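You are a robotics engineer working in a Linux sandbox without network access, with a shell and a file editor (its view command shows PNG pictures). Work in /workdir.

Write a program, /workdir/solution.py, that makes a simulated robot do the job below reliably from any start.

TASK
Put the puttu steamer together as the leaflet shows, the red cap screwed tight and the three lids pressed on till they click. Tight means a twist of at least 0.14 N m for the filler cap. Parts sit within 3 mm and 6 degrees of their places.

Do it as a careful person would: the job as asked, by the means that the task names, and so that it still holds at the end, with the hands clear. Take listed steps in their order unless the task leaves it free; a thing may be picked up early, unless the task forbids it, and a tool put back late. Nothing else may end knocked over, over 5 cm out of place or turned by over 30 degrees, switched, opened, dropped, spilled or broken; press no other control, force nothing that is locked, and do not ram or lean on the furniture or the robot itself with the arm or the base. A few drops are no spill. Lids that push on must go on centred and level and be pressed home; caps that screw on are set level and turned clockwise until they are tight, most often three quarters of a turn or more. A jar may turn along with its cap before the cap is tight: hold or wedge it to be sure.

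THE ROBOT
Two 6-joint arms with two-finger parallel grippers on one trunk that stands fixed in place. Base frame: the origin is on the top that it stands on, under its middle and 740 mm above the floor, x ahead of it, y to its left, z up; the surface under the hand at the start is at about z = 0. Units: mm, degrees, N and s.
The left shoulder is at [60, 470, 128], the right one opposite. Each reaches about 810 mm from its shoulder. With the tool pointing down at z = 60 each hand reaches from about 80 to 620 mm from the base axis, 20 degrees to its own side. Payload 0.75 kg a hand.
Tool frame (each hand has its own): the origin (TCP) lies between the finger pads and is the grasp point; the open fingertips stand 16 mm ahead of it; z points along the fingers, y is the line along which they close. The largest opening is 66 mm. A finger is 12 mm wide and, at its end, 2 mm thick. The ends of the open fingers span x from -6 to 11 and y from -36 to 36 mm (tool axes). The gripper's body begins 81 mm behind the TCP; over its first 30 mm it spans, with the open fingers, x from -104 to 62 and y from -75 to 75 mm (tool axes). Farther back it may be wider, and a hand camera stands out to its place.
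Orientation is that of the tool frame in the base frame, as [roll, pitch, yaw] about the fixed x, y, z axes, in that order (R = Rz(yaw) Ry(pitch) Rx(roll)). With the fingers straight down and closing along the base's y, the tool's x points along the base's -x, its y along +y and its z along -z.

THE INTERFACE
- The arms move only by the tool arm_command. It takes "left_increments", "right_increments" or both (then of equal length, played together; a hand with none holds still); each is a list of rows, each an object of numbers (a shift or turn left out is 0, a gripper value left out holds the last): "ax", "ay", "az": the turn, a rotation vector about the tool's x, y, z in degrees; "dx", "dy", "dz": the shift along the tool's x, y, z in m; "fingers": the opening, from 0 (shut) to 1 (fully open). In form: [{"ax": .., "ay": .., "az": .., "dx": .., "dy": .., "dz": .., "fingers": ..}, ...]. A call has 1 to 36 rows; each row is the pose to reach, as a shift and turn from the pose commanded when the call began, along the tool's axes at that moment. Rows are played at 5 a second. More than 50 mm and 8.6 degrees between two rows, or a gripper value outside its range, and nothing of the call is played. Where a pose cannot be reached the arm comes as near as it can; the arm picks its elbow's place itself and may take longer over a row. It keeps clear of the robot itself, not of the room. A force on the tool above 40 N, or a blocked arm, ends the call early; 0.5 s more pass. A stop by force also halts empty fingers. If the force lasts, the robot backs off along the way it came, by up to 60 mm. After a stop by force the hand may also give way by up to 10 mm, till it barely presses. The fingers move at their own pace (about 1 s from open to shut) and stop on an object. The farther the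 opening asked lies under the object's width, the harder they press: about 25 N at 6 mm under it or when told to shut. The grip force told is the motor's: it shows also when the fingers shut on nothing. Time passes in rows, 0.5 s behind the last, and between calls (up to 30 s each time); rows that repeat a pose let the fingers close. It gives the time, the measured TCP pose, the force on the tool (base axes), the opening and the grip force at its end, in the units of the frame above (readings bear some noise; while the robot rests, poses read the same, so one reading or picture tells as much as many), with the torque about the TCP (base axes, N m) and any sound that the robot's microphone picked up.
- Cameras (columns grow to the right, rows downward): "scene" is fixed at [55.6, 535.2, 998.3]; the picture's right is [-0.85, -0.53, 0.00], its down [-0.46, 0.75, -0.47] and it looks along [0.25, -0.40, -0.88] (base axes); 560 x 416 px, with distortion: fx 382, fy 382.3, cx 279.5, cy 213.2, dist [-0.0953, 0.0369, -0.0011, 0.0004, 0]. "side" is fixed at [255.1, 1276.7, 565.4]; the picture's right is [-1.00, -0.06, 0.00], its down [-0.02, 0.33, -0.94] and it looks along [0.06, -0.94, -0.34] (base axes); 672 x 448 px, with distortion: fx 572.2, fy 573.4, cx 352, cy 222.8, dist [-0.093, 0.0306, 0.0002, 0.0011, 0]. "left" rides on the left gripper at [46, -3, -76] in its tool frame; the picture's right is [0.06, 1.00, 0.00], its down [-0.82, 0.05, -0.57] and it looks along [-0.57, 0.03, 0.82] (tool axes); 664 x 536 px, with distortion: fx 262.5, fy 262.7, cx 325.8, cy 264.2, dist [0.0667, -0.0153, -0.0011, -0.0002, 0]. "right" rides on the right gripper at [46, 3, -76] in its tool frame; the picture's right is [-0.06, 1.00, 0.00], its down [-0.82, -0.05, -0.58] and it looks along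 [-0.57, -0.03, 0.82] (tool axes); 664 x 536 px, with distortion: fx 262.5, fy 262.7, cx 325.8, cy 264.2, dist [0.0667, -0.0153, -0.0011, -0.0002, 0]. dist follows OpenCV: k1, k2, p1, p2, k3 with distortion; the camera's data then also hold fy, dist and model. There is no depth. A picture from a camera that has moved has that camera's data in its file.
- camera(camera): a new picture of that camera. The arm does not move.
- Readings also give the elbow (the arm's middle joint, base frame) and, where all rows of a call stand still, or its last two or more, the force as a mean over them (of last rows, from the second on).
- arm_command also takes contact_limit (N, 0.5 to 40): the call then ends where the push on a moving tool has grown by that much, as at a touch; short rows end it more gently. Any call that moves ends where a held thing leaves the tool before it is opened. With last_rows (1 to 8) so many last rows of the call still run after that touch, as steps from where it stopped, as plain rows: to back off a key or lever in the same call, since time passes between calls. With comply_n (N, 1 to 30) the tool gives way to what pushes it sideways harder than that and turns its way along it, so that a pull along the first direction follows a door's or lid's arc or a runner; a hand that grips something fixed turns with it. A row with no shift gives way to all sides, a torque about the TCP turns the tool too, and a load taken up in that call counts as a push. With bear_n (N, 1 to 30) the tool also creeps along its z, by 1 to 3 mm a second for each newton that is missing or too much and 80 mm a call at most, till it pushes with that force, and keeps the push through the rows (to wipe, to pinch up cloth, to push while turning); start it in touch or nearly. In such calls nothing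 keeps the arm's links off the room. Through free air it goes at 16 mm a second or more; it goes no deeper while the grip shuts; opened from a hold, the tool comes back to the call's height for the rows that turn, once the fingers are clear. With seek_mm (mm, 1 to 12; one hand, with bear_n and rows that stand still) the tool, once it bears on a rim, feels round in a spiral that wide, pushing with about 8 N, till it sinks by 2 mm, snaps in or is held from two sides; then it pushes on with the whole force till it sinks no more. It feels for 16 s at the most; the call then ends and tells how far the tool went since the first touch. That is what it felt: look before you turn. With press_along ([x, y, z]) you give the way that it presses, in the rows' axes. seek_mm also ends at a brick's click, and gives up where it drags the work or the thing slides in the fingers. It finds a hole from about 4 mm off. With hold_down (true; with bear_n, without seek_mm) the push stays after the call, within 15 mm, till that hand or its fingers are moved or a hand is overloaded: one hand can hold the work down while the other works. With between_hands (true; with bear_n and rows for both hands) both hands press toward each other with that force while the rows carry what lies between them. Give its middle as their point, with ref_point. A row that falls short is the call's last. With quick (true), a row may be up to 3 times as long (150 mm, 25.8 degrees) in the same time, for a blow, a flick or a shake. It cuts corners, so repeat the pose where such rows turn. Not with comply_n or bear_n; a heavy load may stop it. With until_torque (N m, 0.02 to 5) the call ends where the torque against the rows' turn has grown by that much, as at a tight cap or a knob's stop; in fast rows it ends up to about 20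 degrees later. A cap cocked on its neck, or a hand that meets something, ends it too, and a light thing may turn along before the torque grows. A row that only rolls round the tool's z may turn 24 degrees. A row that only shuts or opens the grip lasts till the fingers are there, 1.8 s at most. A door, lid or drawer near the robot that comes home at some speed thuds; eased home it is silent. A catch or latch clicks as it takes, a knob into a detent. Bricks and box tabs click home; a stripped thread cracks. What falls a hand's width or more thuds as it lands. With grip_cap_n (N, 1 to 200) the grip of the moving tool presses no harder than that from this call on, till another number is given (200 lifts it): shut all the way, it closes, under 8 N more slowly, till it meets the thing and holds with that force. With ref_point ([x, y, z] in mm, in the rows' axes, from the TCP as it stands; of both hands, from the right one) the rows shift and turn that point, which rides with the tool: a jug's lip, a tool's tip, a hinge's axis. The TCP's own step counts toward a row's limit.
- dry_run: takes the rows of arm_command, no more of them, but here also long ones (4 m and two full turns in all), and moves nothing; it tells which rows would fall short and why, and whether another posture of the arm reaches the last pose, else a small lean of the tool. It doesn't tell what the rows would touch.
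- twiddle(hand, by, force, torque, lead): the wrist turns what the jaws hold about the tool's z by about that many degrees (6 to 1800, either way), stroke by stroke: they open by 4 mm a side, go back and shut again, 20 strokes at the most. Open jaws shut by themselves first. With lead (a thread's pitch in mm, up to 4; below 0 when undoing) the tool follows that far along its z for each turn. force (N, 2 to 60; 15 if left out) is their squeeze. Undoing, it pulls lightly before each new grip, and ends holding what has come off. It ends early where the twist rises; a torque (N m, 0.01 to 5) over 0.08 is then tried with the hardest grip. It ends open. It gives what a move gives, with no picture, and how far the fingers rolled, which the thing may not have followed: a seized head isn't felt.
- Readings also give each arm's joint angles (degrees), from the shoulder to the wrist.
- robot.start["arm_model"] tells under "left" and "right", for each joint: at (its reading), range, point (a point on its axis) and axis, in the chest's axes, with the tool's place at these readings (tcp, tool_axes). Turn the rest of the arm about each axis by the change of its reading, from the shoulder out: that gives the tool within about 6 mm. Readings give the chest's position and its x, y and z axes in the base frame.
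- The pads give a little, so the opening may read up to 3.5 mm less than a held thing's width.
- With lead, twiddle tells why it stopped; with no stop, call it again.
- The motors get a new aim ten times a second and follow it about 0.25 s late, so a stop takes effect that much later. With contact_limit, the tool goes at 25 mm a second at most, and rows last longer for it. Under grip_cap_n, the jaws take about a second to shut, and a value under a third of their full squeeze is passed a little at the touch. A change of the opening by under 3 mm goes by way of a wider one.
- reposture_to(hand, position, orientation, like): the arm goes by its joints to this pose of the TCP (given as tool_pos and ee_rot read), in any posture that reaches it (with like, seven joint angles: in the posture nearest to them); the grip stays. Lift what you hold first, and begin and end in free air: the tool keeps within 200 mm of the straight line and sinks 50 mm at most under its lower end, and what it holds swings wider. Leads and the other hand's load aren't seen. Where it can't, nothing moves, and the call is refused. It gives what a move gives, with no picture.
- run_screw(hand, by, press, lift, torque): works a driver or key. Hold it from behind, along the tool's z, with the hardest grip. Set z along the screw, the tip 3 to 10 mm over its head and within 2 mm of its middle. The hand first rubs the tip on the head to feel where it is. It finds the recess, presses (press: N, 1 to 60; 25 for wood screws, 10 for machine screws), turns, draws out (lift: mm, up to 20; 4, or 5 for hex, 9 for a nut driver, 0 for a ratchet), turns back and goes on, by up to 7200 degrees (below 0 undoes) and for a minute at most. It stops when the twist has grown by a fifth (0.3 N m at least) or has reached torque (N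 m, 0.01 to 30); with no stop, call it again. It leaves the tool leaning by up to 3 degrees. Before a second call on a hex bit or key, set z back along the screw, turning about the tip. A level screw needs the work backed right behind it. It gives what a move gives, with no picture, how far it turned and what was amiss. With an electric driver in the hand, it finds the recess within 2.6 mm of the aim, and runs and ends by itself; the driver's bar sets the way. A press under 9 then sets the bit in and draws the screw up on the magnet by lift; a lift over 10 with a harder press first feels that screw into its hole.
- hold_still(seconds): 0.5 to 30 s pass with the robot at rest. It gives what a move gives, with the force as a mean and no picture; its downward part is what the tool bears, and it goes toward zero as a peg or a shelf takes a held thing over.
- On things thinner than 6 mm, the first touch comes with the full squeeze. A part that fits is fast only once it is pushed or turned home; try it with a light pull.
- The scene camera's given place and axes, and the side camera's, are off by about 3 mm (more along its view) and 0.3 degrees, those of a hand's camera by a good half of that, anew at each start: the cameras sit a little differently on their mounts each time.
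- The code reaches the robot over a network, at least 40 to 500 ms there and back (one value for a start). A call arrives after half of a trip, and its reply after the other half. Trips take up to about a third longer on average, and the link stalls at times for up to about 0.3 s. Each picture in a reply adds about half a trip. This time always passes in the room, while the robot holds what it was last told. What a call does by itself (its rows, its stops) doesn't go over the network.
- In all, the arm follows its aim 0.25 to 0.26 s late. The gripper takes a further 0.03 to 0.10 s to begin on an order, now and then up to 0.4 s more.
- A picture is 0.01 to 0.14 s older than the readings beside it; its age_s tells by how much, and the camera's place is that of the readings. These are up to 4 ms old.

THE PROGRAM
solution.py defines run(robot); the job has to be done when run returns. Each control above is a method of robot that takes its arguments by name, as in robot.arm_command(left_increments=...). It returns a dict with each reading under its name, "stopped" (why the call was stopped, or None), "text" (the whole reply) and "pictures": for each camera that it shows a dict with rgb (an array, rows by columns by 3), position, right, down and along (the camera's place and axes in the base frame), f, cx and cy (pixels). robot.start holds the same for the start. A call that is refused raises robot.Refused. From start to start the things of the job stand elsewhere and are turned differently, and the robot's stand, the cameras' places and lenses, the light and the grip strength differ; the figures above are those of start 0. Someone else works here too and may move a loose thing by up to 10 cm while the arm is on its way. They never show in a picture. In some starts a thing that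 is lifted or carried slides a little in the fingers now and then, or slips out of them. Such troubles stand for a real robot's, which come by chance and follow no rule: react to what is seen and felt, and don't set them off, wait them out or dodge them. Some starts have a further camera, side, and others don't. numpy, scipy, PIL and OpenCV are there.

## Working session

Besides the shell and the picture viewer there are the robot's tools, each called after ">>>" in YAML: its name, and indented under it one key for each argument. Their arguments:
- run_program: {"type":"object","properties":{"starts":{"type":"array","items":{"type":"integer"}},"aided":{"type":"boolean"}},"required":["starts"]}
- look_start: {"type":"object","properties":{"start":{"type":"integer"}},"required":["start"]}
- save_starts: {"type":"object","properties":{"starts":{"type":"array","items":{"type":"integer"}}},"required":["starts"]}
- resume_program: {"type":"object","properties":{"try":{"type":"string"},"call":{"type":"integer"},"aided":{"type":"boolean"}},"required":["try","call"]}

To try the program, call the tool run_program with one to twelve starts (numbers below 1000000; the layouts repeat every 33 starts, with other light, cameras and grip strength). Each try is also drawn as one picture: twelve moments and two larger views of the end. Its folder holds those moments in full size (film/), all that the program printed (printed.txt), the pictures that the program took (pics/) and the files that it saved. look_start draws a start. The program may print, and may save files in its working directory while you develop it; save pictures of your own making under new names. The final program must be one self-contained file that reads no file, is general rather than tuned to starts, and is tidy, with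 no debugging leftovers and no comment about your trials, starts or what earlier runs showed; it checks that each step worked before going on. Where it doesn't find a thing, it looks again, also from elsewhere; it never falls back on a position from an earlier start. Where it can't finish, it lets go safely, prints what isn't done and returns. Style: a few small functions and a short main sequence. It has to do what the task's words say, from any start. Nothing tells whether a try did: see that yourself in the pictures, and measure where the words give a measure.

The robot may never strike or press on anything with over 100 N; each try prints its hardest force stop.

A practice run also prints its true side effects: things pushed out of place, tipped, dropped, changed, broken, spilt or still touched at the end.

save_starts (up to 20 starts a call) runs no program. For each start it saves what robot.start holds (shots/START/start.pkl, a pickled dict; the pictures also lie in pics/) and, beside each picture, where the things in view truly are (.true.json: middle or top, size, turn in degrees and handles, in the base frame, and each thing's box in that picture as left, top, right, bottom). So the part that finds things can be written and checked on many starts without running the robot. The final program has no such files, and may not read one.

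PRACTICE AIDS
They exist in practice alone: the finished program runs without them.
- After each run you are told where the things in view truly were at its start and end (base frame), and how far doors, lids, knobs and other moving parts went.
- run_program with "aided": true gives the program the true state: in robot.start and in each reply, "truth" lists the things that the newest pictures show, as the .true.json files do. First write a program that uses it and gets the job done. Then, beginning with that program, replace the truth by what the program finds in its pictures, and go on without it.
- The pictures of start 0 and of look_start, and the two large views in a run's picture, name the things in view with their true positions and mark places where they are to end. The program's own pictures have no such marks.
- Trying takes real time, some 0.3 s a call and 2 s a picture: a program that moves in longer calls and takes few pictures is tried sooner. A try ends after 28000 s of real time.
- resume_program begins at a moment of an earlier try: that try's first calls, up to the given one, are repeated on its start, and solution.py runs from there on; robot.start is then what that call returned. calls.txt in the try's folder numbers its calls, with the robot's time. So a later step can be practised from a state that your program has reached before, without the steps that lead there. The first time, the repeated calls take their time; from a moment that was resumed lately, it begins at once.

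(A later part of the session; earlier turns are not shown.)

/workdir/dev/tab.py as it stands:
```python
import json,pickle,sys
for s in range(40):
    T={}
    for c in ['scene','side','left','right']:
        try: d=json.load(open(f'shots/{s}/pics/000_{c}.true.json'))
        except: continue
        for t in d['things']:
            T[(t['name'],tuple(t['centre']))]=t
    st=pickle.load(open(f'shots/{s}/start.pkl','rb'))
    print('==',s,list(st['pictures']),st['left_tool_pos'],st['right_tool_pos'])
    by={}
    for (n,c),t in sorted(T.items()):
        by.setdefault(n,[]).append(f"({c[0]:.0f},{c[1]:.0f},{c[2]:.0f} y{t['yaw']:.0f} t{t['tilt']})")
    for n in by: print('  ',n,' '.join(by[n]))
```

```bash
cd /workdir; python3 dev/tab.py | sed -n '199,400p'
```

```text
   vented lid (173,-48,16 y55 t0) (188,-305,23 y98 t15) (255,-414,28 y-98 t0)
== 22 ['scene', 'right', 'left', 'side'] [383.3, 375.7, 248.1] [300.3, -470.2, 324.3]
   coir grip (231,342,32 y-114 t0) (392,318,32 y65 t0) (420,220,32 y140 t0)
   filler cap (514,-255,22 y23 t0)
   puttu steamer (238,49,50 y-177 t0)
   puttu tube (90,241,27 y95 t92) (285,534,63 y162 t0) (403,457,75 y131 t0)
   sieve board (372,-245,6 y-90 t0)
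   stemmed sieve (193,-308,44 y3 t0) (272,-185,56 y144 t0) (449,-116,56 y-150 t0)
   tube board (372,355,6 y-90 t0)
   vented lid (168,-138,16 y-132 t0) (390,-399,25 y-71 t22) (541,-375,23 y135 t15)
== 23 ['scene', 'right', 'left', 'side'] [298.1, 190.8, 299.8] [348.0, -50.6, 245.0]
   coir grip (151,282,28 y-1 t18) (165,58,20 y-35 t0) (503,352,26 y49 t13)
   filler cap (184,-172,22 y-32 t0)
   puttu steamer (322,5,50 y-90 t0)
   puttu tube (238,369,75 y80 t0) (361,206,75 y-14 t0) (438,447,75 y-126 t0)
   steamer leaflet (597,23,133 y-90 t0)
   stemmed sieve (145,-325,44 y-25 t0) (316,-344,56 y101 t0) (449,-305,56 y-149 t0)
   tube board (320,303,6 y-90 t0)
   vented lid (290,-448,25 y86 t22) (335,-185,28 y75 t0) (436,-389,28 y-157 t0)
== 24 ['scene', 'right', 'left', 'side'] [346.8, 393.4, 314.5] [300.3, -469.5, 324.2]
   coir grip (222,456,32 y-29 t0) (281,302,32 y-144 t0) (419,533,20 y82 t0)
   filler cap (117,-181,10 y165 t0)
   puttu steamer (322,55,50 y-90 t0)
   puttu tube (314,417,75 y59 t0) (412,253,75 y104 t0) (624,364,28 y-100 t92)
   sieve board (322,-245,6 y-90 t0)
   stemmed sieve (83,-254,13 y84 t100) (236,-461,13 y-45 t100) (376,-235,56 y156 t0)
   tube board (322,355,6 y-90 t0)
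   vented lid (269,-122,28 y-95 t0) (357,-432,16 y-104 t0) (415,-147,28 y-3 t0)
== 25 ['scene', 'right', 'left', 'side'] [359.2, 292.7, 248.6] [300.4, -469.5, 324.1]
   coir grip (188,210,28 y104 t16) (226,401,29 y57 t21) (322,378,32 y163 t0)
   filler cap (197,-421,10 y109 t0)
   puttu steamer (369,-33,50 y-5 t0)
   puttu tube (179,73,63 y-93 t0) (495,241,75 y-50 t0) (652,383,27 y-86 t92)
   sieve board (372,-345,6 y-90 t0)
   stemmed sieve (259,-332,56 y-30 t0) (572,-558,13 y36 t100) (599,-358,13 y103 t100)
   tube board (361,257,6 y-90 t0)
   vented lid (272,-249,28 y74 t0) (332,-444,28 y89 t0) (374,-190,25 y-107 t21)
== 26 ['scene', 'right', 'left', 'side'] [375.0, 255.6, 247.2] [338.0, -97.0, 246.1]
   coir grip (172,93,20 y95 t0) (356,410,32 y-8 t0) (492,368,28 y164 t18)
   filler cap (149,-53,10 y-26 t0)
   puttu steamer (364,13,50 y-89 t0)
   puttu tube (131,248,63 y-107 t0) (276,200,75 y-174 t0) (377,326,75 y-97 t0)
   sieve board (322,-295,6 y-90 t0)
   stemmed sieve (188,-395,56 y-51 t0) (226,-302,56 y45 t0) (388,-175,56 y127 t0)
   tube board (322,305,6 y-90 t0)
   vented lid (145,-183,22 y-117 t15) (311,-449,25 y-13 t22) (423,-458,23 y-106 t16)
== 27 ['scene', 'right', 'left', 'side'] [304.1, 287.8, 314.9] [300.1, -470.3, 324.2]
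   coir grip (169,231,20 y60 t0) (228,392,32 y-25 t0) (416,356,32 y155 t0)
   filler cap (187,-208,10 y-113 t0)
   puttu steamer (400,50,50 y-91 t0)
   puttu tube (335,646,28 y180 t93) (384,252,75 y171 t0) (659,406,28 y90 t92)
   sieve board (364,-268,6 y-86 t0)
   stemmed sieve (274,-345,56 y-144 t0) (295,-214,56 y50 t0) (445,-247,56 y-173 t0)
   tube board (372,355,6 y-90 t0)
   vented lid (350,-428,24 y-110 t18) (352,-328,28 y87 t0) (542,-321,23 y-70 t16)
== 28 ['scene', 'right', 'left', 'side'] [348.0, 233.0, 246.9] [347.8, -55.4, 244.9]
   coir grip (207,349,29 y101 t22) (319,330,32 y-40 t0) (364,143,32 y-6 t0)
   filler cap (227,-345,22 y-120 t0)
   puttu steamer (409,-41,50 y-89 t0)
   puttu tube (173,149,63 y-124 t0) (315,438,63 y130 t0) (417,352,75 y78 t0)
   steamer leaflet (645,-24,133 y-91 t0)
   stemmed sieve (225,-113,44 y111 t0) (370,-530,44 y-62 t0) (398,-381,56 y28 t0)
   tube board (372,255,6 y-90 t0)
   vented lid (232,-434,28 y129 t0) (318,-259,28 y-64 t0) (473,-441,28 y-91 t0)
== 29 ['scene', 'right', 'left', 'side'] [322.0, 267.4, 295.0] [285.1, -41.9, 266.9]
   coir grip (182,243,20 y-99 t0) (212,52,20 y108 t0) (427,305,32 y-25 t0)
   filler cap (230,-120,22 y-29 t0)
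   puttu steamer (372,55,50 y-90 t0)
   puttu tube (279,540,63 y-75 t0) (399,438,75 y172 t0) (650,364,28 y-86 t92)
   sieve board (372,-245,6 y-90 t0)
   stemmed sieve (294,-273,56 y-14 t0) (380,-472,13 y137 t100) (438,-427,44 y-59 t0)
   tube board (372,355,6 y-90 t0)
   vented lid (187,-211,21 y71 t12) (260,-365,28 y-130 t0) (474,-303,28 y156 t0)
== 30 ['scene', 'right', 'left', 'side'] [273.3, 93.3, 294.3] [326.4, -132.9, 246.4]
   coir grip (173,4,20 y162 t0) (233,252,32 y21 t0) (451,213,32 y98 t0)
   filler cap (189,-379,10 y65 t0)
   puttu steamer (375,-92,50 y-90 t0)
   puttu tube (346,322,75 y-12 t0) (397,105,75 y93 t0) (634,286,28 y82 t92)
   steamer leaflet (642,-95,133 y-90 t0)
   stemmed sieve (276,-514,56 y-139 t0) (359,-480,56 y-83 t0) (483,-495,56 y86 t0)
   tube board (340,231,6 y-99 t0)
   vented lid (200,-111,16 y8 t0) (222,-298,28 y-157 t0) (259,-432,28 y87 t0)
== 31 ['scene', 'right', 'left', 'side'] [306.3, 177.4, 294.7] [339.4, -92.7, 245.4]
   coir grip (326,194,32 y178 t0) (431,168,32 y-179 t0) (537,372,29 y-52 t21)
   filler cap (227,-97,10 y96 t0)
   puttu steamer (370,-45,50 y-93 t0)
   puttu tube (81,180,27 y87 t92) (340,361,75 y67 t0) (519,217,75 y3 t0)
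   steamer leaflet (645,-44,133 y-89 t0)
   stemmed sieve (415,-267,56 y98 t0) (515,-561,13 y0 t100) (556,-325,44 y10 t0)
   tube board (372,255,6 y-90 t0)
   vented lid (208,-238,25 y-83 t22) (298,-362,28 y-123 t0) (330,-471,28 y117 t0)
== 32 ['scene', 'right', 'left', 'side'] [266.8, 111.8, 285.4] [336.6, -102.9, 246.6]
   coir grip (201,189,28 y-10 t18) (313,137,32 y131 t0) (329,388,20 y67 t0)
   filler cap (270,-538,22 y-106 t0)
   puttu steamer (303,-94,50 y-158 t0)
   puttu tube (291,293,75 y-144 t0) (447,113,75 y-90 t0) (476,210,75 y83 t0)
   steamer leaflet (639,-126,133 y-90 t0)
   stemmed sieve (384,-576,44 y168 t0) (497,-387,56 y174 t0) (502,-570,44 y170 t0)
   tube board (372,205,6 y-90 t0)
   vented lid (229,-463,28 y-178 t0) (263,-326,28 y47 t0) (452,-493,28 y103 t0)
== 33 ['scene', 'right', 'left', 'side'] [346.9, 233.9, 247.9] [282.3, -55.7, 287.0]
   coir grip (196,164,27 y34 t15) (232,405,28 y-43 t17) (365,255,32 y-70 t0)
   filler cap (220,-373,22 y179 t0)
   puttu steamer (324,-46,50 y162 t0)
   puttu tube (377,431,63 y50 t0) (438,142,75 y-165 t0) (675,263,28 y-92 t92)
   steamer leaflet (647,-62,133 y-89 t0)
   stemmed sieve (294,-336,56 y-153 t0) (303,-527,44 y-105 t0) (406,-262,56 y156 t0)
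   tube board (372,255,6 y-90 t0)
   vented lid (307,-453,28 y-95 t0) (408,-527,22 y39 t13) (552,-344,16 y-149 t0)
== 34 ['scene', 'right', 'left', 'side'] [332.4, 118.8, 245.4] [322.0, -143.2, 246.4]
   coir grip (178,50,20 y-131 t0) (264,215,32 y-5 t0) (386,385,20 y81 t0)
   filler cap (221,-317,22 y11 t0)
   puttu steamer (367,-94,50 y-93 t0)
   puttu tube (367,198,75 y-91 t0) (448,111,75 y-127 t0) (468,290,75 y63 t0)
   sieve board (371,-392,6 y-90 t0)
   stemmed sieve (333,-470,56 y-175 t0) (341,-559,44 y-42 t0) (488,-525,56 y-42 t0)
   tube board (372,205,6 y-90 t0)
   vented lid (200,-219,16 y109 t0) (218,-396,28 y146 t0) (417,-422,28 y78 t0)
== 35 ['scene', 'right', 'left', 'side'] [399.1, 420.4, 247.2] [300.2, -469.8, 324.1]
   coir grip (314,532,20 y-147 t0) (319,334,32 y162 t0) (472,430,32 y-11 t0)
   filler cap (229,-77,10 y-81 t0)
   puttu steamer (397,52,50 y-90 t0)
   puttu tube (141,69,28 y-33 t92) (213,281,75 y35 t0) (434,253,75 y-45 t0)
   sieve board (372,-245,6 y-90 t0)
   stemmed sieve (396,-218,56 y47 t0) (469,-119,56 y-84 t0) (610,-264,13 y97 t100)
   tube board (357,349,6 y-90 t0)
   vented lid (170,-162,16 y-168 t0) (275,-160,28 y8 t0) (322,-405,23 y-16 t17)
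== 36 ['scene', 'right', 'left', 'side'] [321.6, 147.5, 246.2] [303.8, -182.2, 289.6]
   coir grip (154,-41,20 y-176 t0) (157,127,28 y33 t16) (204,412,29 y52 t20)
   filler cap (171,-329,22 y10 t0)
   puttu steamer (322,-45,50 y-90 t0)
   puttu tube (37,249,28 y84 t92) (402,273,75 y149 t0) (438,543,28 y-58 t92)
   sieve board (322,-345,6 y-90 t0)
   stemmed sieve (207,-435,56 y-14 t0) (220,-238,56 y-149 t0) (390,-238,56 y89 t0)
   tube board (322,255,6 y-90 t0)
   vented lid (305,-500,25 y105 t21) (438,-466,28 y96 t0) (440,-357,28 y-159 t0)
== 37 ['scene', 'right', 'left', 'side'] [329.8, 258.0, 284.2] [294.1, -596.5, 240.9]
   coir grip (163,183,20 y145 t0) (219,387,32 y164 t0) (420,459,20 y21 t0)
   filler cap (227,-396,22 y98 t0)
   puttu steamer (355,-28,50 y-95 t0)
   puttu tube (285,273,75 y44 t0) (472,367,75 y-85 t0) (488,271,75 y92 t0)
   sieve board (362,-339,6 y-87 t0)
   stemmed sieve (256,-454,56 y27 t0) (451,-334,56 y-55 t0) (593,-361,13 y99 t100)
   tube board (363,281,6 y-91 t0)
   vented lid (215,-284,28 y-178 t0) (417,-460,28 y83 t0) (541,-442,23 y-100 t16)
== 38 ['scene', 'right', 'left', 'side'] [302.5, 184.2, 295.9] [343.1, -78.4, 245.1]
   coir grip (219,328,32 y162 t0) (320,177,32 y-9 t0) (357,355,32 y170 t0)
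   filler cap (217,-30,10 y-61 t0)
   puttu steamer (375,-41,50 y-93 t0)
   puttu tube (73,275,28 y89 t92) (449,313,75 y-142 t0) (479,211,75 y-133 t0)
   steamer leaflet (644,-67,133 y-91 t0)
   stemmed sieve (335,-348,56 y52 t0) (420,-268,56 y-35 t0) (473,-535,44 y177 t0)
   tube board (367,269,6 y-91 t0)
   vented lid (192,-372,22 y97 t14) (388,-528,16 y-49 t0) (514,-324,28 y94 t0)
== 39 ['scene', 'right', 'left', 'side'] [313.4, 164.3, 246.9] [275.5, -87.0, 274.5]
   coir grip (145,49,20 y101 t0) (271,401,32 y-109 t0) (438,364,32 y-103 t0)
   filler cap (216,-380,22 y136 t0)
   puttu steamer (321,-30,50 y-89 t0)
   puttu tube (18,277,28 y-170 t92) (184,385,75 y163 t0) (193,171,75 y-55 t0)
   steamer leaflet (592,-45,133 y-90 t0)
   stemmed sieve (429,-532,44 y100 t0) (441,-432,56 y-93 t0) (458,-325,56 y-52 t0)
   tube board (306,274,6 y-94 t0)
   vented lid (145,-44,16 y-81 t0) (150,-201,22 y-118 t13) (275,-516,22 y-128 t13)
```

>>> look_start:
  start: 2

```text
clock: 0.0
left_tool_pos: [248.3, 337.3, 372.9]
left_ee_rot: [179.5, -0.8, -180.0]
left_ft_force: [0.1, 0.0, 0.3]
left_ft_torque: [0.0, 0.03, -0.02]
left_opening: 66.0
left_finger_force: 0.1
left_joint angles: [35.1, -17.1, 0.0, 79.2, 0.1, 118.9, 35.1]
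left_elbow: [33.9, 487.9, 432.0]
right_tool_pos: [300.2, -469.9, 324.3]
right_ee_rot: [-179.9, -0.9, 179.8]
right_ft_force: [0.6, 0.3, 0.0]
right_ft_torque: [-0.02, -0.01, 0.02]
right_opening: 66.0
right_finger_force: 0.0
right_joint angles: [0.1, -19.1, 0.0, 91.0, -0.1, 109.0, 0.2]
right_elbow: [17.8, -469.8, 431.2]
chest position: [-0.1, 0.0, 127.8]
chest axes: [[1.0, 0.0, 0.0], [0.0, 1.0, 0.0], [0.0, 0.0, 1.0]]
pictures: runs/003_start2/pics/000_scene.png, runs/003_start2/pics/000_right.png, runs/003_start2/pics/000_left.png, runs/003_start2/pics/000_side.png
```

View /workdir/runs/003_start2/pics/000_scene.png

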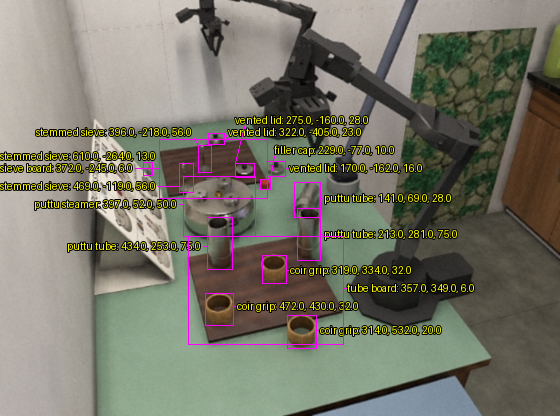

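View /workdir/runs/003_start2/pics/000_side.png

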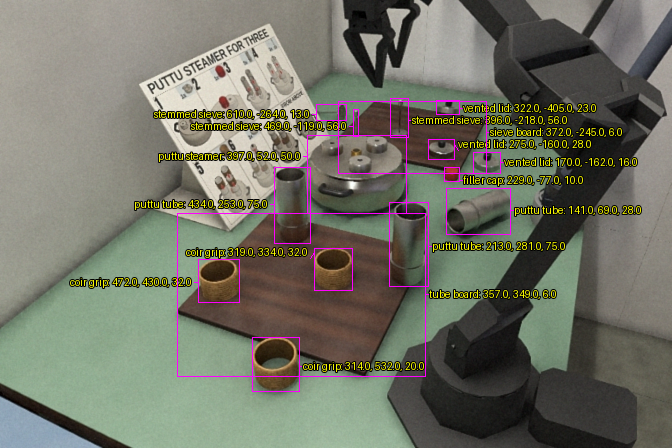

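View /workdir/shots/2/pics/000_right.png

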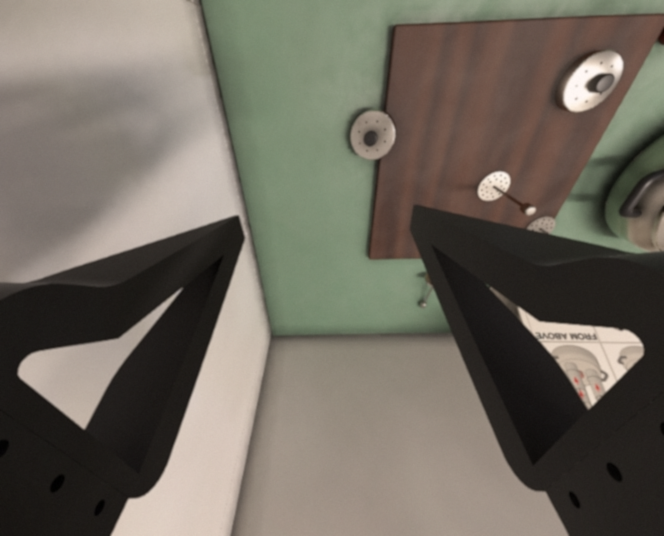

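View /workdir/shots/2/pics/000_left.png

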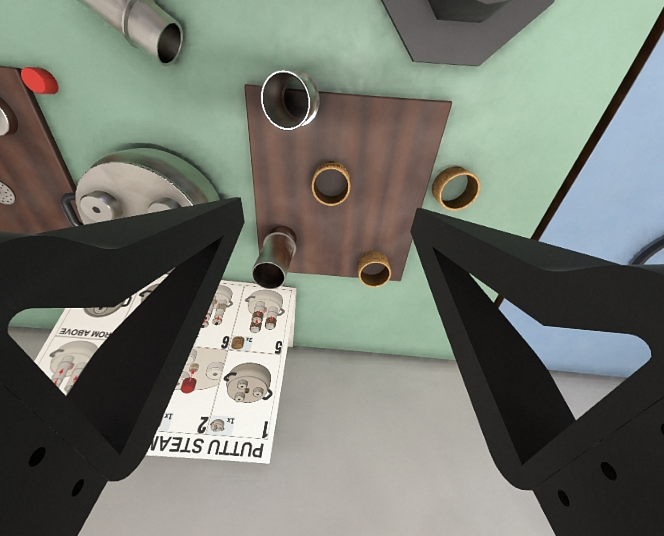

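```bash
cd /workdir; cat > solution.py <<'E'
import numpy as np, os, sys, pickle, time
from scipy.spatial.transform import Rotation as Rot
from PIL import Image

def pose(r, h):
    return np.array(r[h+'_tool_pos'], float), Rot.from_euler('xyz', r[h+'_ee_rot'], degrees=True).as_matrix()

def run(robot):
    print(os.getcwd(), os.listdir('.'), sys.version, os.cpu_count())
    print([a for a in dir(robot) if not a.startswith('_')])
    st = {'r': robot.start}
    print(list(robot.start))
    print(robot.start.get('truth'))
    def go(h, p, R, g=None):
        p0, R0 = pose(st['r'], h)
        d = R0.T @ (np.array(p) - p0)
        w = Rot.from_matrix(R0.T @ R).as_rotvec(degrees=True)
        n = int(max(1, np.ceil(np.linalg.norm(d)/35), np.ceil(np.linalg.norm(w)/7)))
        rows = [dict(dx=d[0]*k/n/1000, dy=d[1]*k/n/1000, dz=d[2]*k/n/1000, ax=w[0]*k/n, ay=w[1]*k/n, az=w[2]*k/n) for k in range(1, n+1)]
        t=time.time()
        r = robot.arm_command(**{h+'_increments': rows})
        print('go', h, p, 'took', time.time()-t, list(r['pictures']))
        print(r['text'])
        st['r'] = r
        return r
    def Rd(yaw=0, pitch=0, roll=0):
        return (Rot.from_euler('z', yaw, degrees=True)*Rot.from_euler('y', pitch, degrees=True)*Rot.from_euler('x', roll, degrees=True)).as_matrix() @ np.diag([-1., 1, -1])
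    def shot(h):
        t=time.time()
        r = robot.camera(camera=h)
        print('cam', time.time()-t, list(r), r['text'])
    go('right', [470, -60, 260], Rd(0, -25))
    shot('right')
    go('right', [540, -60, 230], Rd(0, -25))
    shot('right')
    go('right', [540, -150, 230], Rd(0, -25))
    shot('right')
    go('right', [540, 30, 230], Rd(0, -25))
    shot('right')
    go('right', [270, -46, 170], Rd(0, 0))
    shot('right')
    go('right', [260, -336, 140], Rd(0, 0))
    shot('right')
    go('right', [200, -373, 70], Rd(0, 0))
    shot('right')
    go('right', [200, -453, 150], Rd(0, 0))
    go('right', [260, -453, 70], Rd(0, 0))
    shot('right')
    go('left', [340, 142, 170], Rd(0, 0))
    shot('left')
    go('left', [330, 255, 90], Rd(0, 0))
    shot('left')
    go('left', [330, 263, 200], Rd(0, 0))
    go('left', [600, 263, 120], Rd(0, 0))
    shot('left')
E
```

```text
(no output)
```

>>> run_program:
  starts: [0]
  aided: true

```text
start 0: the program ran to its end; ended at 24 s after 24 calls; force stops 0; side effects: none; picture: runs/004_start0/film.png
truly, at the start (base frame, mm): puttu steamer middle [324.0, -46.0, 50.0], turned 162.0 degrees; puttu tube middle [377.0, 431.0, 63.0], turned 50.0 degrees; stemmed sieve middle [294.0, -336.0, 56.0], turned -153.0 degrees; coir grip middle [232.0, 405.0, 28.0], turned -43.0 degrees; puttu tube middle [438.0, 142.0, 75.0], turned -165.0 degrees; stemmed sieve middle [303.0, -527.0, 44.0], turned -105.0 degrees; coir grip middle [365.0, 255.0, 32.0], turned -70.0 degrees; puttu tube middle [675.0, 263.0, 28.0], turned -92.0 degrees; stemmed sieve middle [406.0, -262.0, 56.0], turned 156.0 degrees; coir grip middle [196.0, 164.0, 27.0], turned 34.0 degrees; filler cap middle [220.0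, -373.0, 22.0], turned 179.0 degrees; vented lid middle [307.0, -453.0, 28.0], turned -95.0 degrees; vented lid middle [552.0, -344.0, 16.0], turned -149.0 degrees; vented lid middle [408.0, -527.0, 22.0], turned 39.0 degrees; tube board middle [372.0, 255.0, 6.0], turned -90.0 degrees; steamer leaflet middle [647.0, -62.0, 133.0], turned -89.0 degrees
truly, at the end (base frame, mm): puttu steamer middle [324.0, -46.0, 50.0], turned 162.0 degrees; puttu tube middle [377.0, 431.0, 63.0], turned 50.0 degrees; stemmed sieve middle [294.0, -336.0, 56.0], turned -153.0 degrees; coir grip middle [232.0, 405.0, 28.0], turned -43.0 degrees; puttu tube middle [438.0, 142.0, 75.0], turned -165.0 degrees; stemmed sieve middle [303.0, -527.0, 44.0], turned -105.0 degrees; coir grip middle [365.0, 255.0, 32.0], turned -70.0 degrees; puttu tube middle [675.0, 263.0, 28.0], turned -92.0 degrees; stemmed sieve middle [406.0, -262.0, 56.0], turned 156.0 degrees; coir grip middle [196.0, 164.0, 27.0], turned 34.0 degrees; filler cap middle [220.0, -373.0, 22.0], turned 179.0 degrees; vented lid middle [307.0, -453.0, 28.0], turned -95.0 degrees; vented lid middle [552.0, -344.0, 16.0], turned -149.0 degrees; vented lid middle [408.0, -527.0, 22.0], turned 39.0 degrees; sieve board middle [367.0, -354.0, 6.0], turned -89.0 degrees; tube board middle [372.0, 255.0, 6.0], turned -90.0 degrees
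9.8]
left_ft_force: [4.7, -4.5, -0.5]
left_ft_torque: [0.01, 0.0, 0.09]
left_opening: 66.1
left_finger_force: 0.0
left_joint angles: [38.1, 4.3, 0.0, 112.8, 0.2, 64.0, 38.2]
left_elbow: [124.0, 420.1, 423.0]
right_tool_pos: [262.6, -453.6, 76.4]
right_ee_rot: [179.8, 0.9, -179.7]
right_ft_force: [-0.5, 0.0, 1.2]
right_ft_torque: [0.05, 0.1, -0.05]
right_opening: 66.1
right_finger_force: 0.0
right_joint angles: [4.5, -22.3, 0.0, 142.7, 0.1, 58.7, 4.0]
right_elbow: [2.0, -475.0, 427.9]
left joints allow a turn about the tool's z of: [210.0, -130.0]
chest position: [0.0, 0.1, 128.0]
chest axes: [[1.0, 0.0, 0.0], [0.0, 1.0, 0.0], [0.0, 0.0, 1.0]]
cam 1.049131155014038 ['stopped', 'text', 'taken', 'truth', 'pictures'] taken
go left [330, 263, 200] took 0.9995448589324951 []
clock: 20.9
left_tool_pos: [326.7, 264.8, 192.5]
left_ee_rot: [179.6, -0.6, -179.8]
left_ft_force: [-1.1, -0.7, -2.7]
left_ft_torque: [-0.1, 0.0, 0.09]
left_opening: 66.1
left_finger_force: 0.1
left_joint angles: [37.5, -3.4, 0.0, 100.8, 0.1, 83.4, 37.7]
left_elbow: [92.9, 445.0, 430.8]
right_tool_pos: [262.5, -453.6, 76.2]
right_ee_rot: [179.8, 0.9, -179.7]
right_ft_force: [0.1, 0.6, 1.9]
right_ft_torque: [0.02, 0.08, -0.07]
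right_opening: 66.1
right_finger_force: 0.2
right_joint angles: [4.5, -22.3, 0.0, 142.7, 0.1, 58.7, 4.0]
right_elbow: [2.0, -475.0, 427.9]
left joints allow a turn about the tool's z of: [210.0, -130.0]
chest position: [0.0, 0.1, 128.0]
chest axes: [[1.0, 0.0, 0.0], [0.0, 1.0, 0.0], [0.0, 0.0, 1.0]]
go left [600, 263, 120] took 1.548532247543335 []
clock: 23.5
left_tool_pos: [591.6, 258.6, 133.0]
left_ee_rot: [-179.2, 0.4, 180.0]
left_ft_force: [-5.1, 1.3, -1.0]
left_ft_torque: [0.0, -0.07, 0.11]
left_opening: 66.1
left_finger_force: 0.0
left_joint angles: [21.5, 57.3, 0.0, 14.7, 0.7, 107.4, 21.6]
left_elbow: [325.0, 365.9, 239.8]
left hand out of reach, approached as far as the arm can: row 9 (row 9: the arm is stretched; short by 11.0 mm and 0.0 degrees)
right_tool_pos: [262.3, -454.1, 76.3]
right_ee_rot: [179.9, 0.8, -179.7]
right_ft_force: [0.8, 1.1, 1.6]
right_ft_torque: [-0.01, 0.04, -0.07]
right_opening: 66.1
right_finger_force: 0.0
right_joint angles: [4.5, -22.2, 0.0, 142.8, 0.1, 58.7, 4.0]
right_elbow: [2.0, -475.0, 427.9]
left joints allow a turn about the tool's z of: [190.0, -150.0]
chest position: [0.0, 0.1, 128.0]
chest axes: [[1.0, 0.0, 0.0], [0.0, 1.0, 0.0], [0.0, 0.0, 1.0]]
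cam 1.4023199081420898 ['stopped', 'text', 'taken', 'truth', 'pictures'] taken
```

```bash
cd /workdir; ls -R runs/004_start0 | head -80; head -c 2500 runs/004_start0/printed.txt; echo; cat runs/004_start0/calls.txt | cut -c1-200 | head -30
```

```text
runs/004_start0:
calls.txt
film
film.png
pics
printed.txt
solution.py

runs/004_start0/film:
00_0s.png
01_0s.png
02_6s.png
03_6s.png
04_11s.png
05_11s.png
06_17s.png
07_17s.png
08_23s.png
09_23s.png
10_24s.png
11_24s.png

runs/004_start0/pics:
000_left.json
000_left.png
000_right.json
000_right.png
000_scene.json
000_scene.png
000_side.json
000_side.png
002_right.json
002_right.png
004_right.json
004_right.png
006_right.json
006_right.png
009_right.json
009_right.png
011_right.json
011_right.png
014_right.json
014_right.png
016_right.json
016_right.png
019_right.json
019_right.png
022_left.json
022_left.png
024_left.json
024_left.png
028_left.json
028_left.png
/workdir/runs/004_start0 ['.link', 'solution.py', 'printed.txt', 'pics'] 3.13.15 (main, Aug  5 2026, 12:25:43) [GCC 15.3.0] 2
['Refused', 'start']
['stopped', 'text', 'clock', 'left_tool_pos', 'left_ee_rot', 'left_ft_force', 'left_ft_torque', 'left_opening', 'left_finger_force', 'left_joint angles', 'left_elbow', 'right_tool_pos', 'right_ee_rot', 'right_ft_force', 'right_ft_torque', 'right_opening', 'right_finger_force', 'right_joint angles', 'right_elbow', 'chest position', 'chest axes', 'truth', 'pictures', 'arm_model']
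[{'name': 'puttu steamer', 'centre': [324.0, -46.0, 50.0], 'size': [260.0, 199.0, 100.0], 'yaw': 162.0, 'tilt': 0, 'foot_top_z': [0.0, 100.0]}, {'name': 'puttu tube', 'centre': [377.0, 431.0, 63.0], 'size': [58.0, 58.0, 125.0], 'yaw': 50.0, 'tilt': 0, 'foot_top_z': [0.0, 125.0]}, {'name': 'stemmed sieve', 'centre': [294.0, -336.0, 56.0], 'size': [43.0, 43.0, 88.0], 'yaw': -153.0, 'tilt': 0, 'foot_top_z': [12.0, 100.0]}, {'name': 'coir grip', 'centre': [232.0, 405.0, 28.0], 'size': [60.0, 60.0, 40.0], 'yaw': -43.0, 'tilt': 17, 'foot_top_z': [-2.0, 58.0]}, {'name': 'puttu tube', 'centre': [438.0, 142.0, 75.0], 'size': [58.0, 58.0, 125.0], 'yaw': -165.0, 'tilt': 0, 'foot_top_z': [12.0, 137.0]}, {'name': 'stemmed sieve', 'centre': [303.0, -527.0, 44.0], 'size': [43.0, 43.0, 88.0], 'yaw': -105.0, 'tilt': 0, 'foot_top_z': [0.0, 88.0]}, {'name': 'coir grip', 'centre': [365.0, 255.0, 32.0], 'size': [60.0, 60.0, 40.0], 'yaw': -70.0, 'tilt': 0, 'foot_top_z': [12.0, 52.0]}, {'name': 'puttu tube', 'centre': [675.0, 263.0, 28.0], 'size': [58.0, 58.0, 125.0], 'yaw': -92.0, 'tilt': 92, 'foot_top_z': [-15.0, 71.0]}, {'name': 'stemmed sieve', 'centre': [406.0, -262.0, 56.0], 'size': [43.0, 43.0, 88.0], 'yaw': 156.0, 'tilt': 0, 'foot_top_z': [12.0, 100.0]}, {'name': 'coir grip', 'centre': [196.0, 164.0, 27.0], 'size': [60.0, 60.0, 40.0], 'yaw': 34.0, 'tilt': 15, 'foot_top_z': [-3.0, 57.0]}, {'name': 'filler cap', 'centre': [220.0, -373.0, 22.0], 'size': [30.0, 30.0, 19.0], 'yaw': 179.0, 'tilt': 0, 'foot_top_z': [12.0, 31.0]}, {'name': 'vented lid', 'centre': [307.0, -453.0, 28.0], 'size': [58.0, 58.0, 31.0], 'yaw': -95.0, 'tilt': 0, 'foot_top_z': [12.0, 43.0]}, {'name': 'vented lid', 'centre': [552.0, -344.0, 16.0], 'size': [58.0, 58.0, 31.0], 'yaw': -149.0, 'tilt': 0, 'foot_top_z': [0.0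, 31.0]}, {'name': 'vented lid', 'centre': [408.0, -527.0, 22.0], 'size': [58.0, 58.0, 31.0], 'yaw': 39.0, 'tilt': 13, 'foot_top_z': [-3.0, 46.0]}, {'name': 'tube board', '
1 1.5 s arm_command
2 1.6 s camera
3 2.6 s arm_command
4 2.7 s camera
5 4.4 s arm_command
6 4.6 s camera
7 5.8 s arm_command
8 5.9 s camera
9 8.5 s arm_command
10 8.7 s camera
11 11.2 s arm_command
12 11.4 s camera
13 12.8 s arm_command
14 13.0 s camera
15 14.5 s arm_command
16 15.8 s arm_command
17 15.9 s camera
18 17.3 s arm_command
19 17.4 s camera
20 19.2 s arm_command
21 19.4 s camera
22 20.9 s arm_command
23 23.5 s arm_command
24 23.6 s camera
```

```bash
cd /workdir; cat > dev/mont.py <<'E'
import sys
from PIL import Image, ImageDraw
def mont(files,out,cols=2,scale=1.0,rot=False,crop=None,label=True):
    ims=[]
    for f in files:
        im=Image.open(f).convert('RGB') if isinstance(f,str) else Image.fromarray(f)
        if crop: im=im.crop(crop)
        if rot: im=im.rotate(180)
        if scale!=1: im=im.resize((int(im.width*scale),int(im.height*scale)),Image.LANCZOS)
        if label and isinstance(f,str): ImageDraw.Draw(im).text((3,3),'/'.join(f.split('/')[-3:]).replace('/pics',''),fill=(255,255,0))
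        ims.append(im)
    w=max(i.width for i in ims);h=max(i.height for i in ims)
    rows=(len(ims)+cols-1)//cols
    M=Image.new('RGB',(w*cols,h*rows))
    for k,i in enumerate(ims): M.paste(i,((k%cols)*w,(k//cols)*h))
    M.save(out)
if __name__=='__main__':
    import argparse
    a=argparse.ArgumentParser();a.add_argument('files',nargs='+');a.add_argument('-o',default='/workdir/view/m.png');a.add_argument('-c',type=int,default=2);a.add_argument('-s',type=float,default=1);a.add_argument('-r',action='store_true');a.add_argument('--crop',type=int,nargs=4)
    a=a.parse_args();mont(a.files,a.o,a.c,a.s,a.r,a.crop)
E
P=runs/004_start0/pics; python3 dev/mont.py $P/002_right.png $P/004_right.png $P/006_right.png $P/009_right.png -r -o view/a.png;  python3 dev/mont.py $P/011_right.png $P/014_right.png $P/016_right.png $P/019_right.png -o view/b.png; python3 dev/mont.py $P/022_left.png $P/024_left.png $P/028_left.png -o view/c.png
```

```text
(no output)
```

View /workdir/view/a.png

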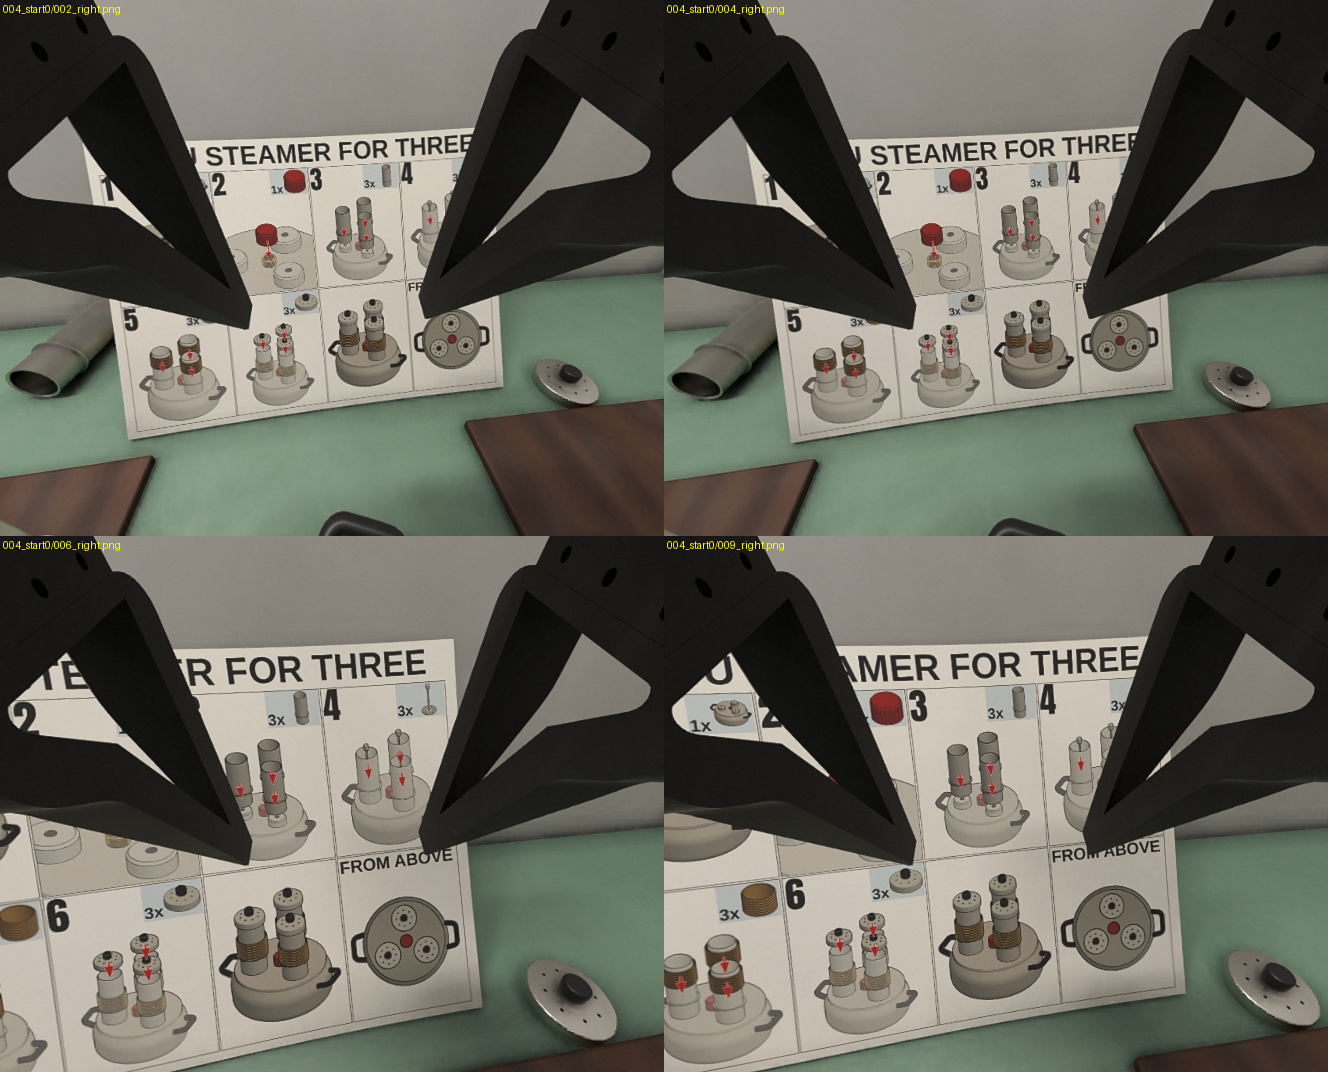

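View /workdir/view/b.png

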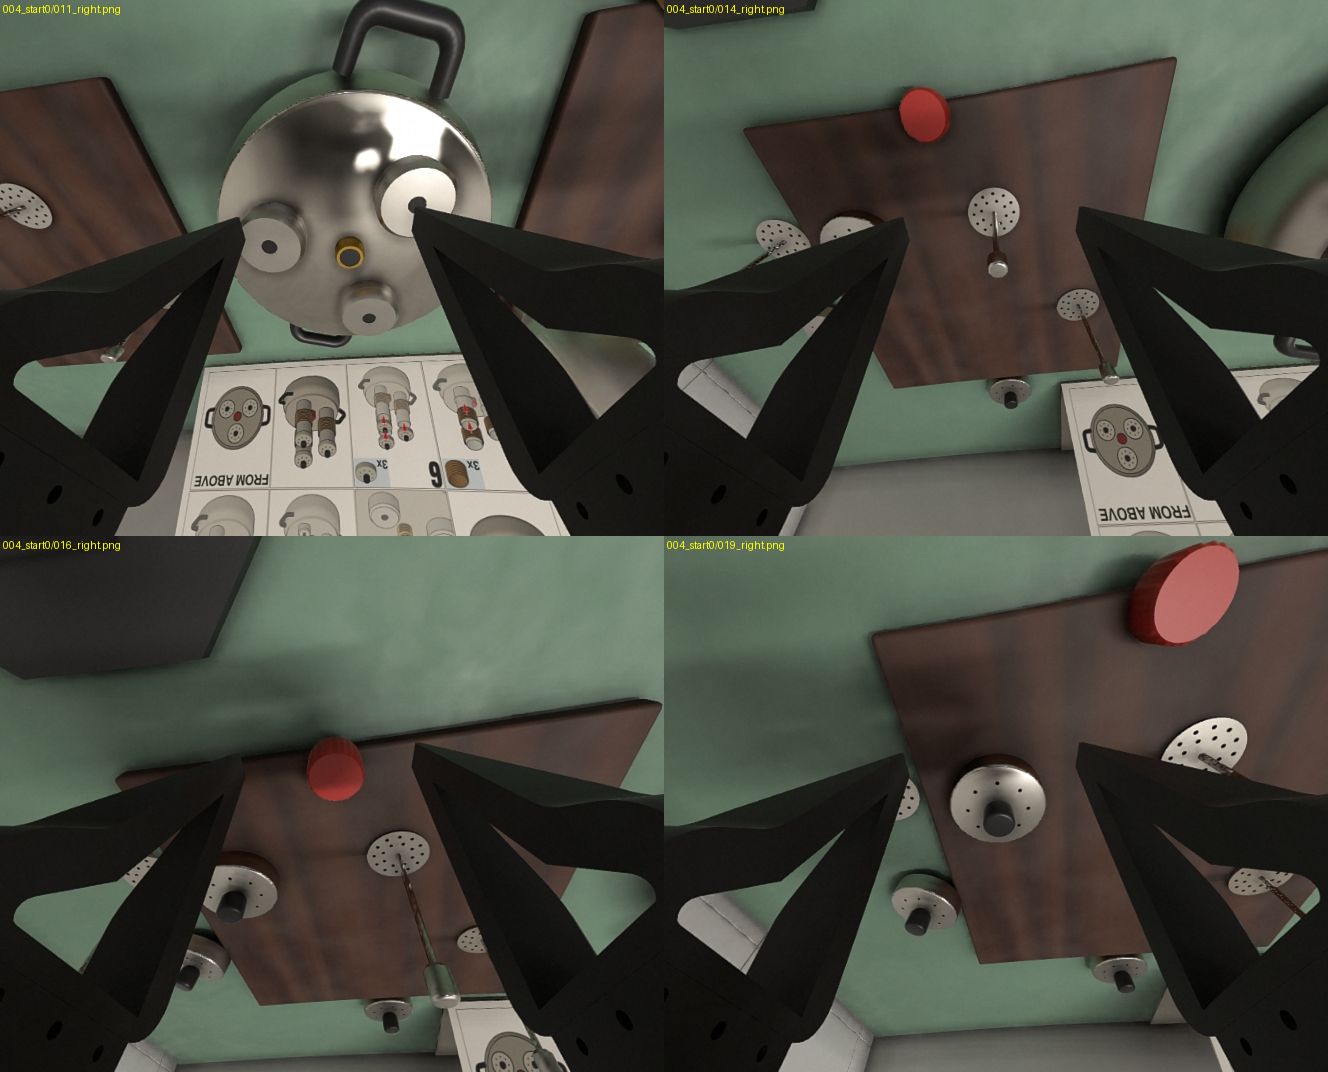

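View /workdir/view/c.png

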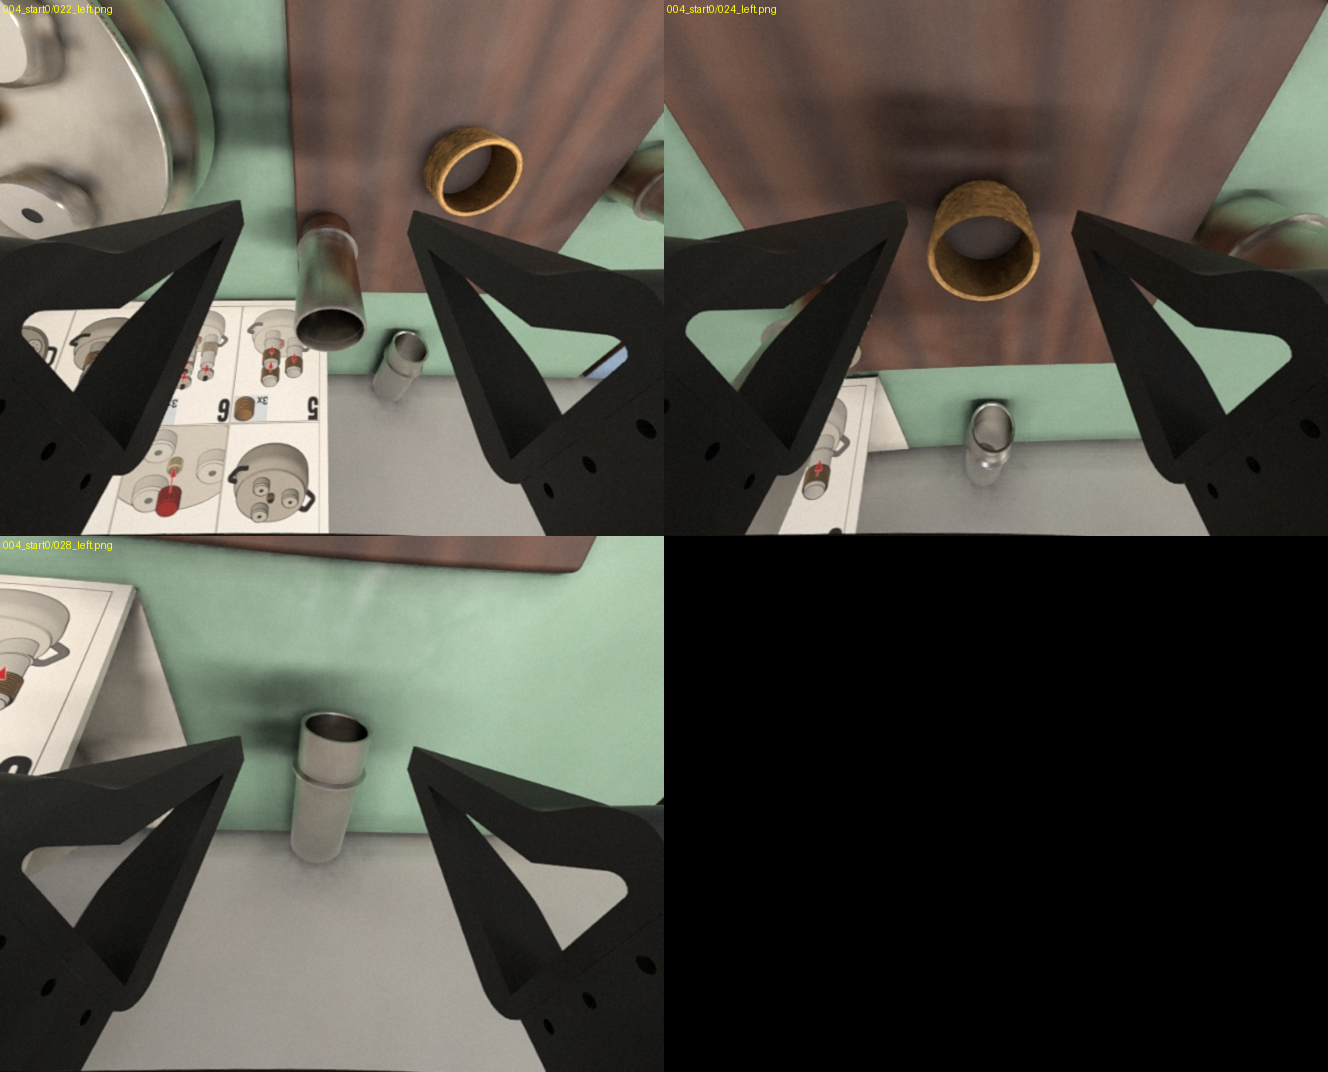

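```bash
cd /workdir; P=runs/004_start0/pics; python3 dev/mont.py $P/006_right.png $P/009_right.png -r --crop 150 0 664 420 -s 2 -c 1 -o view/a.png
```

```text
(no output)
```

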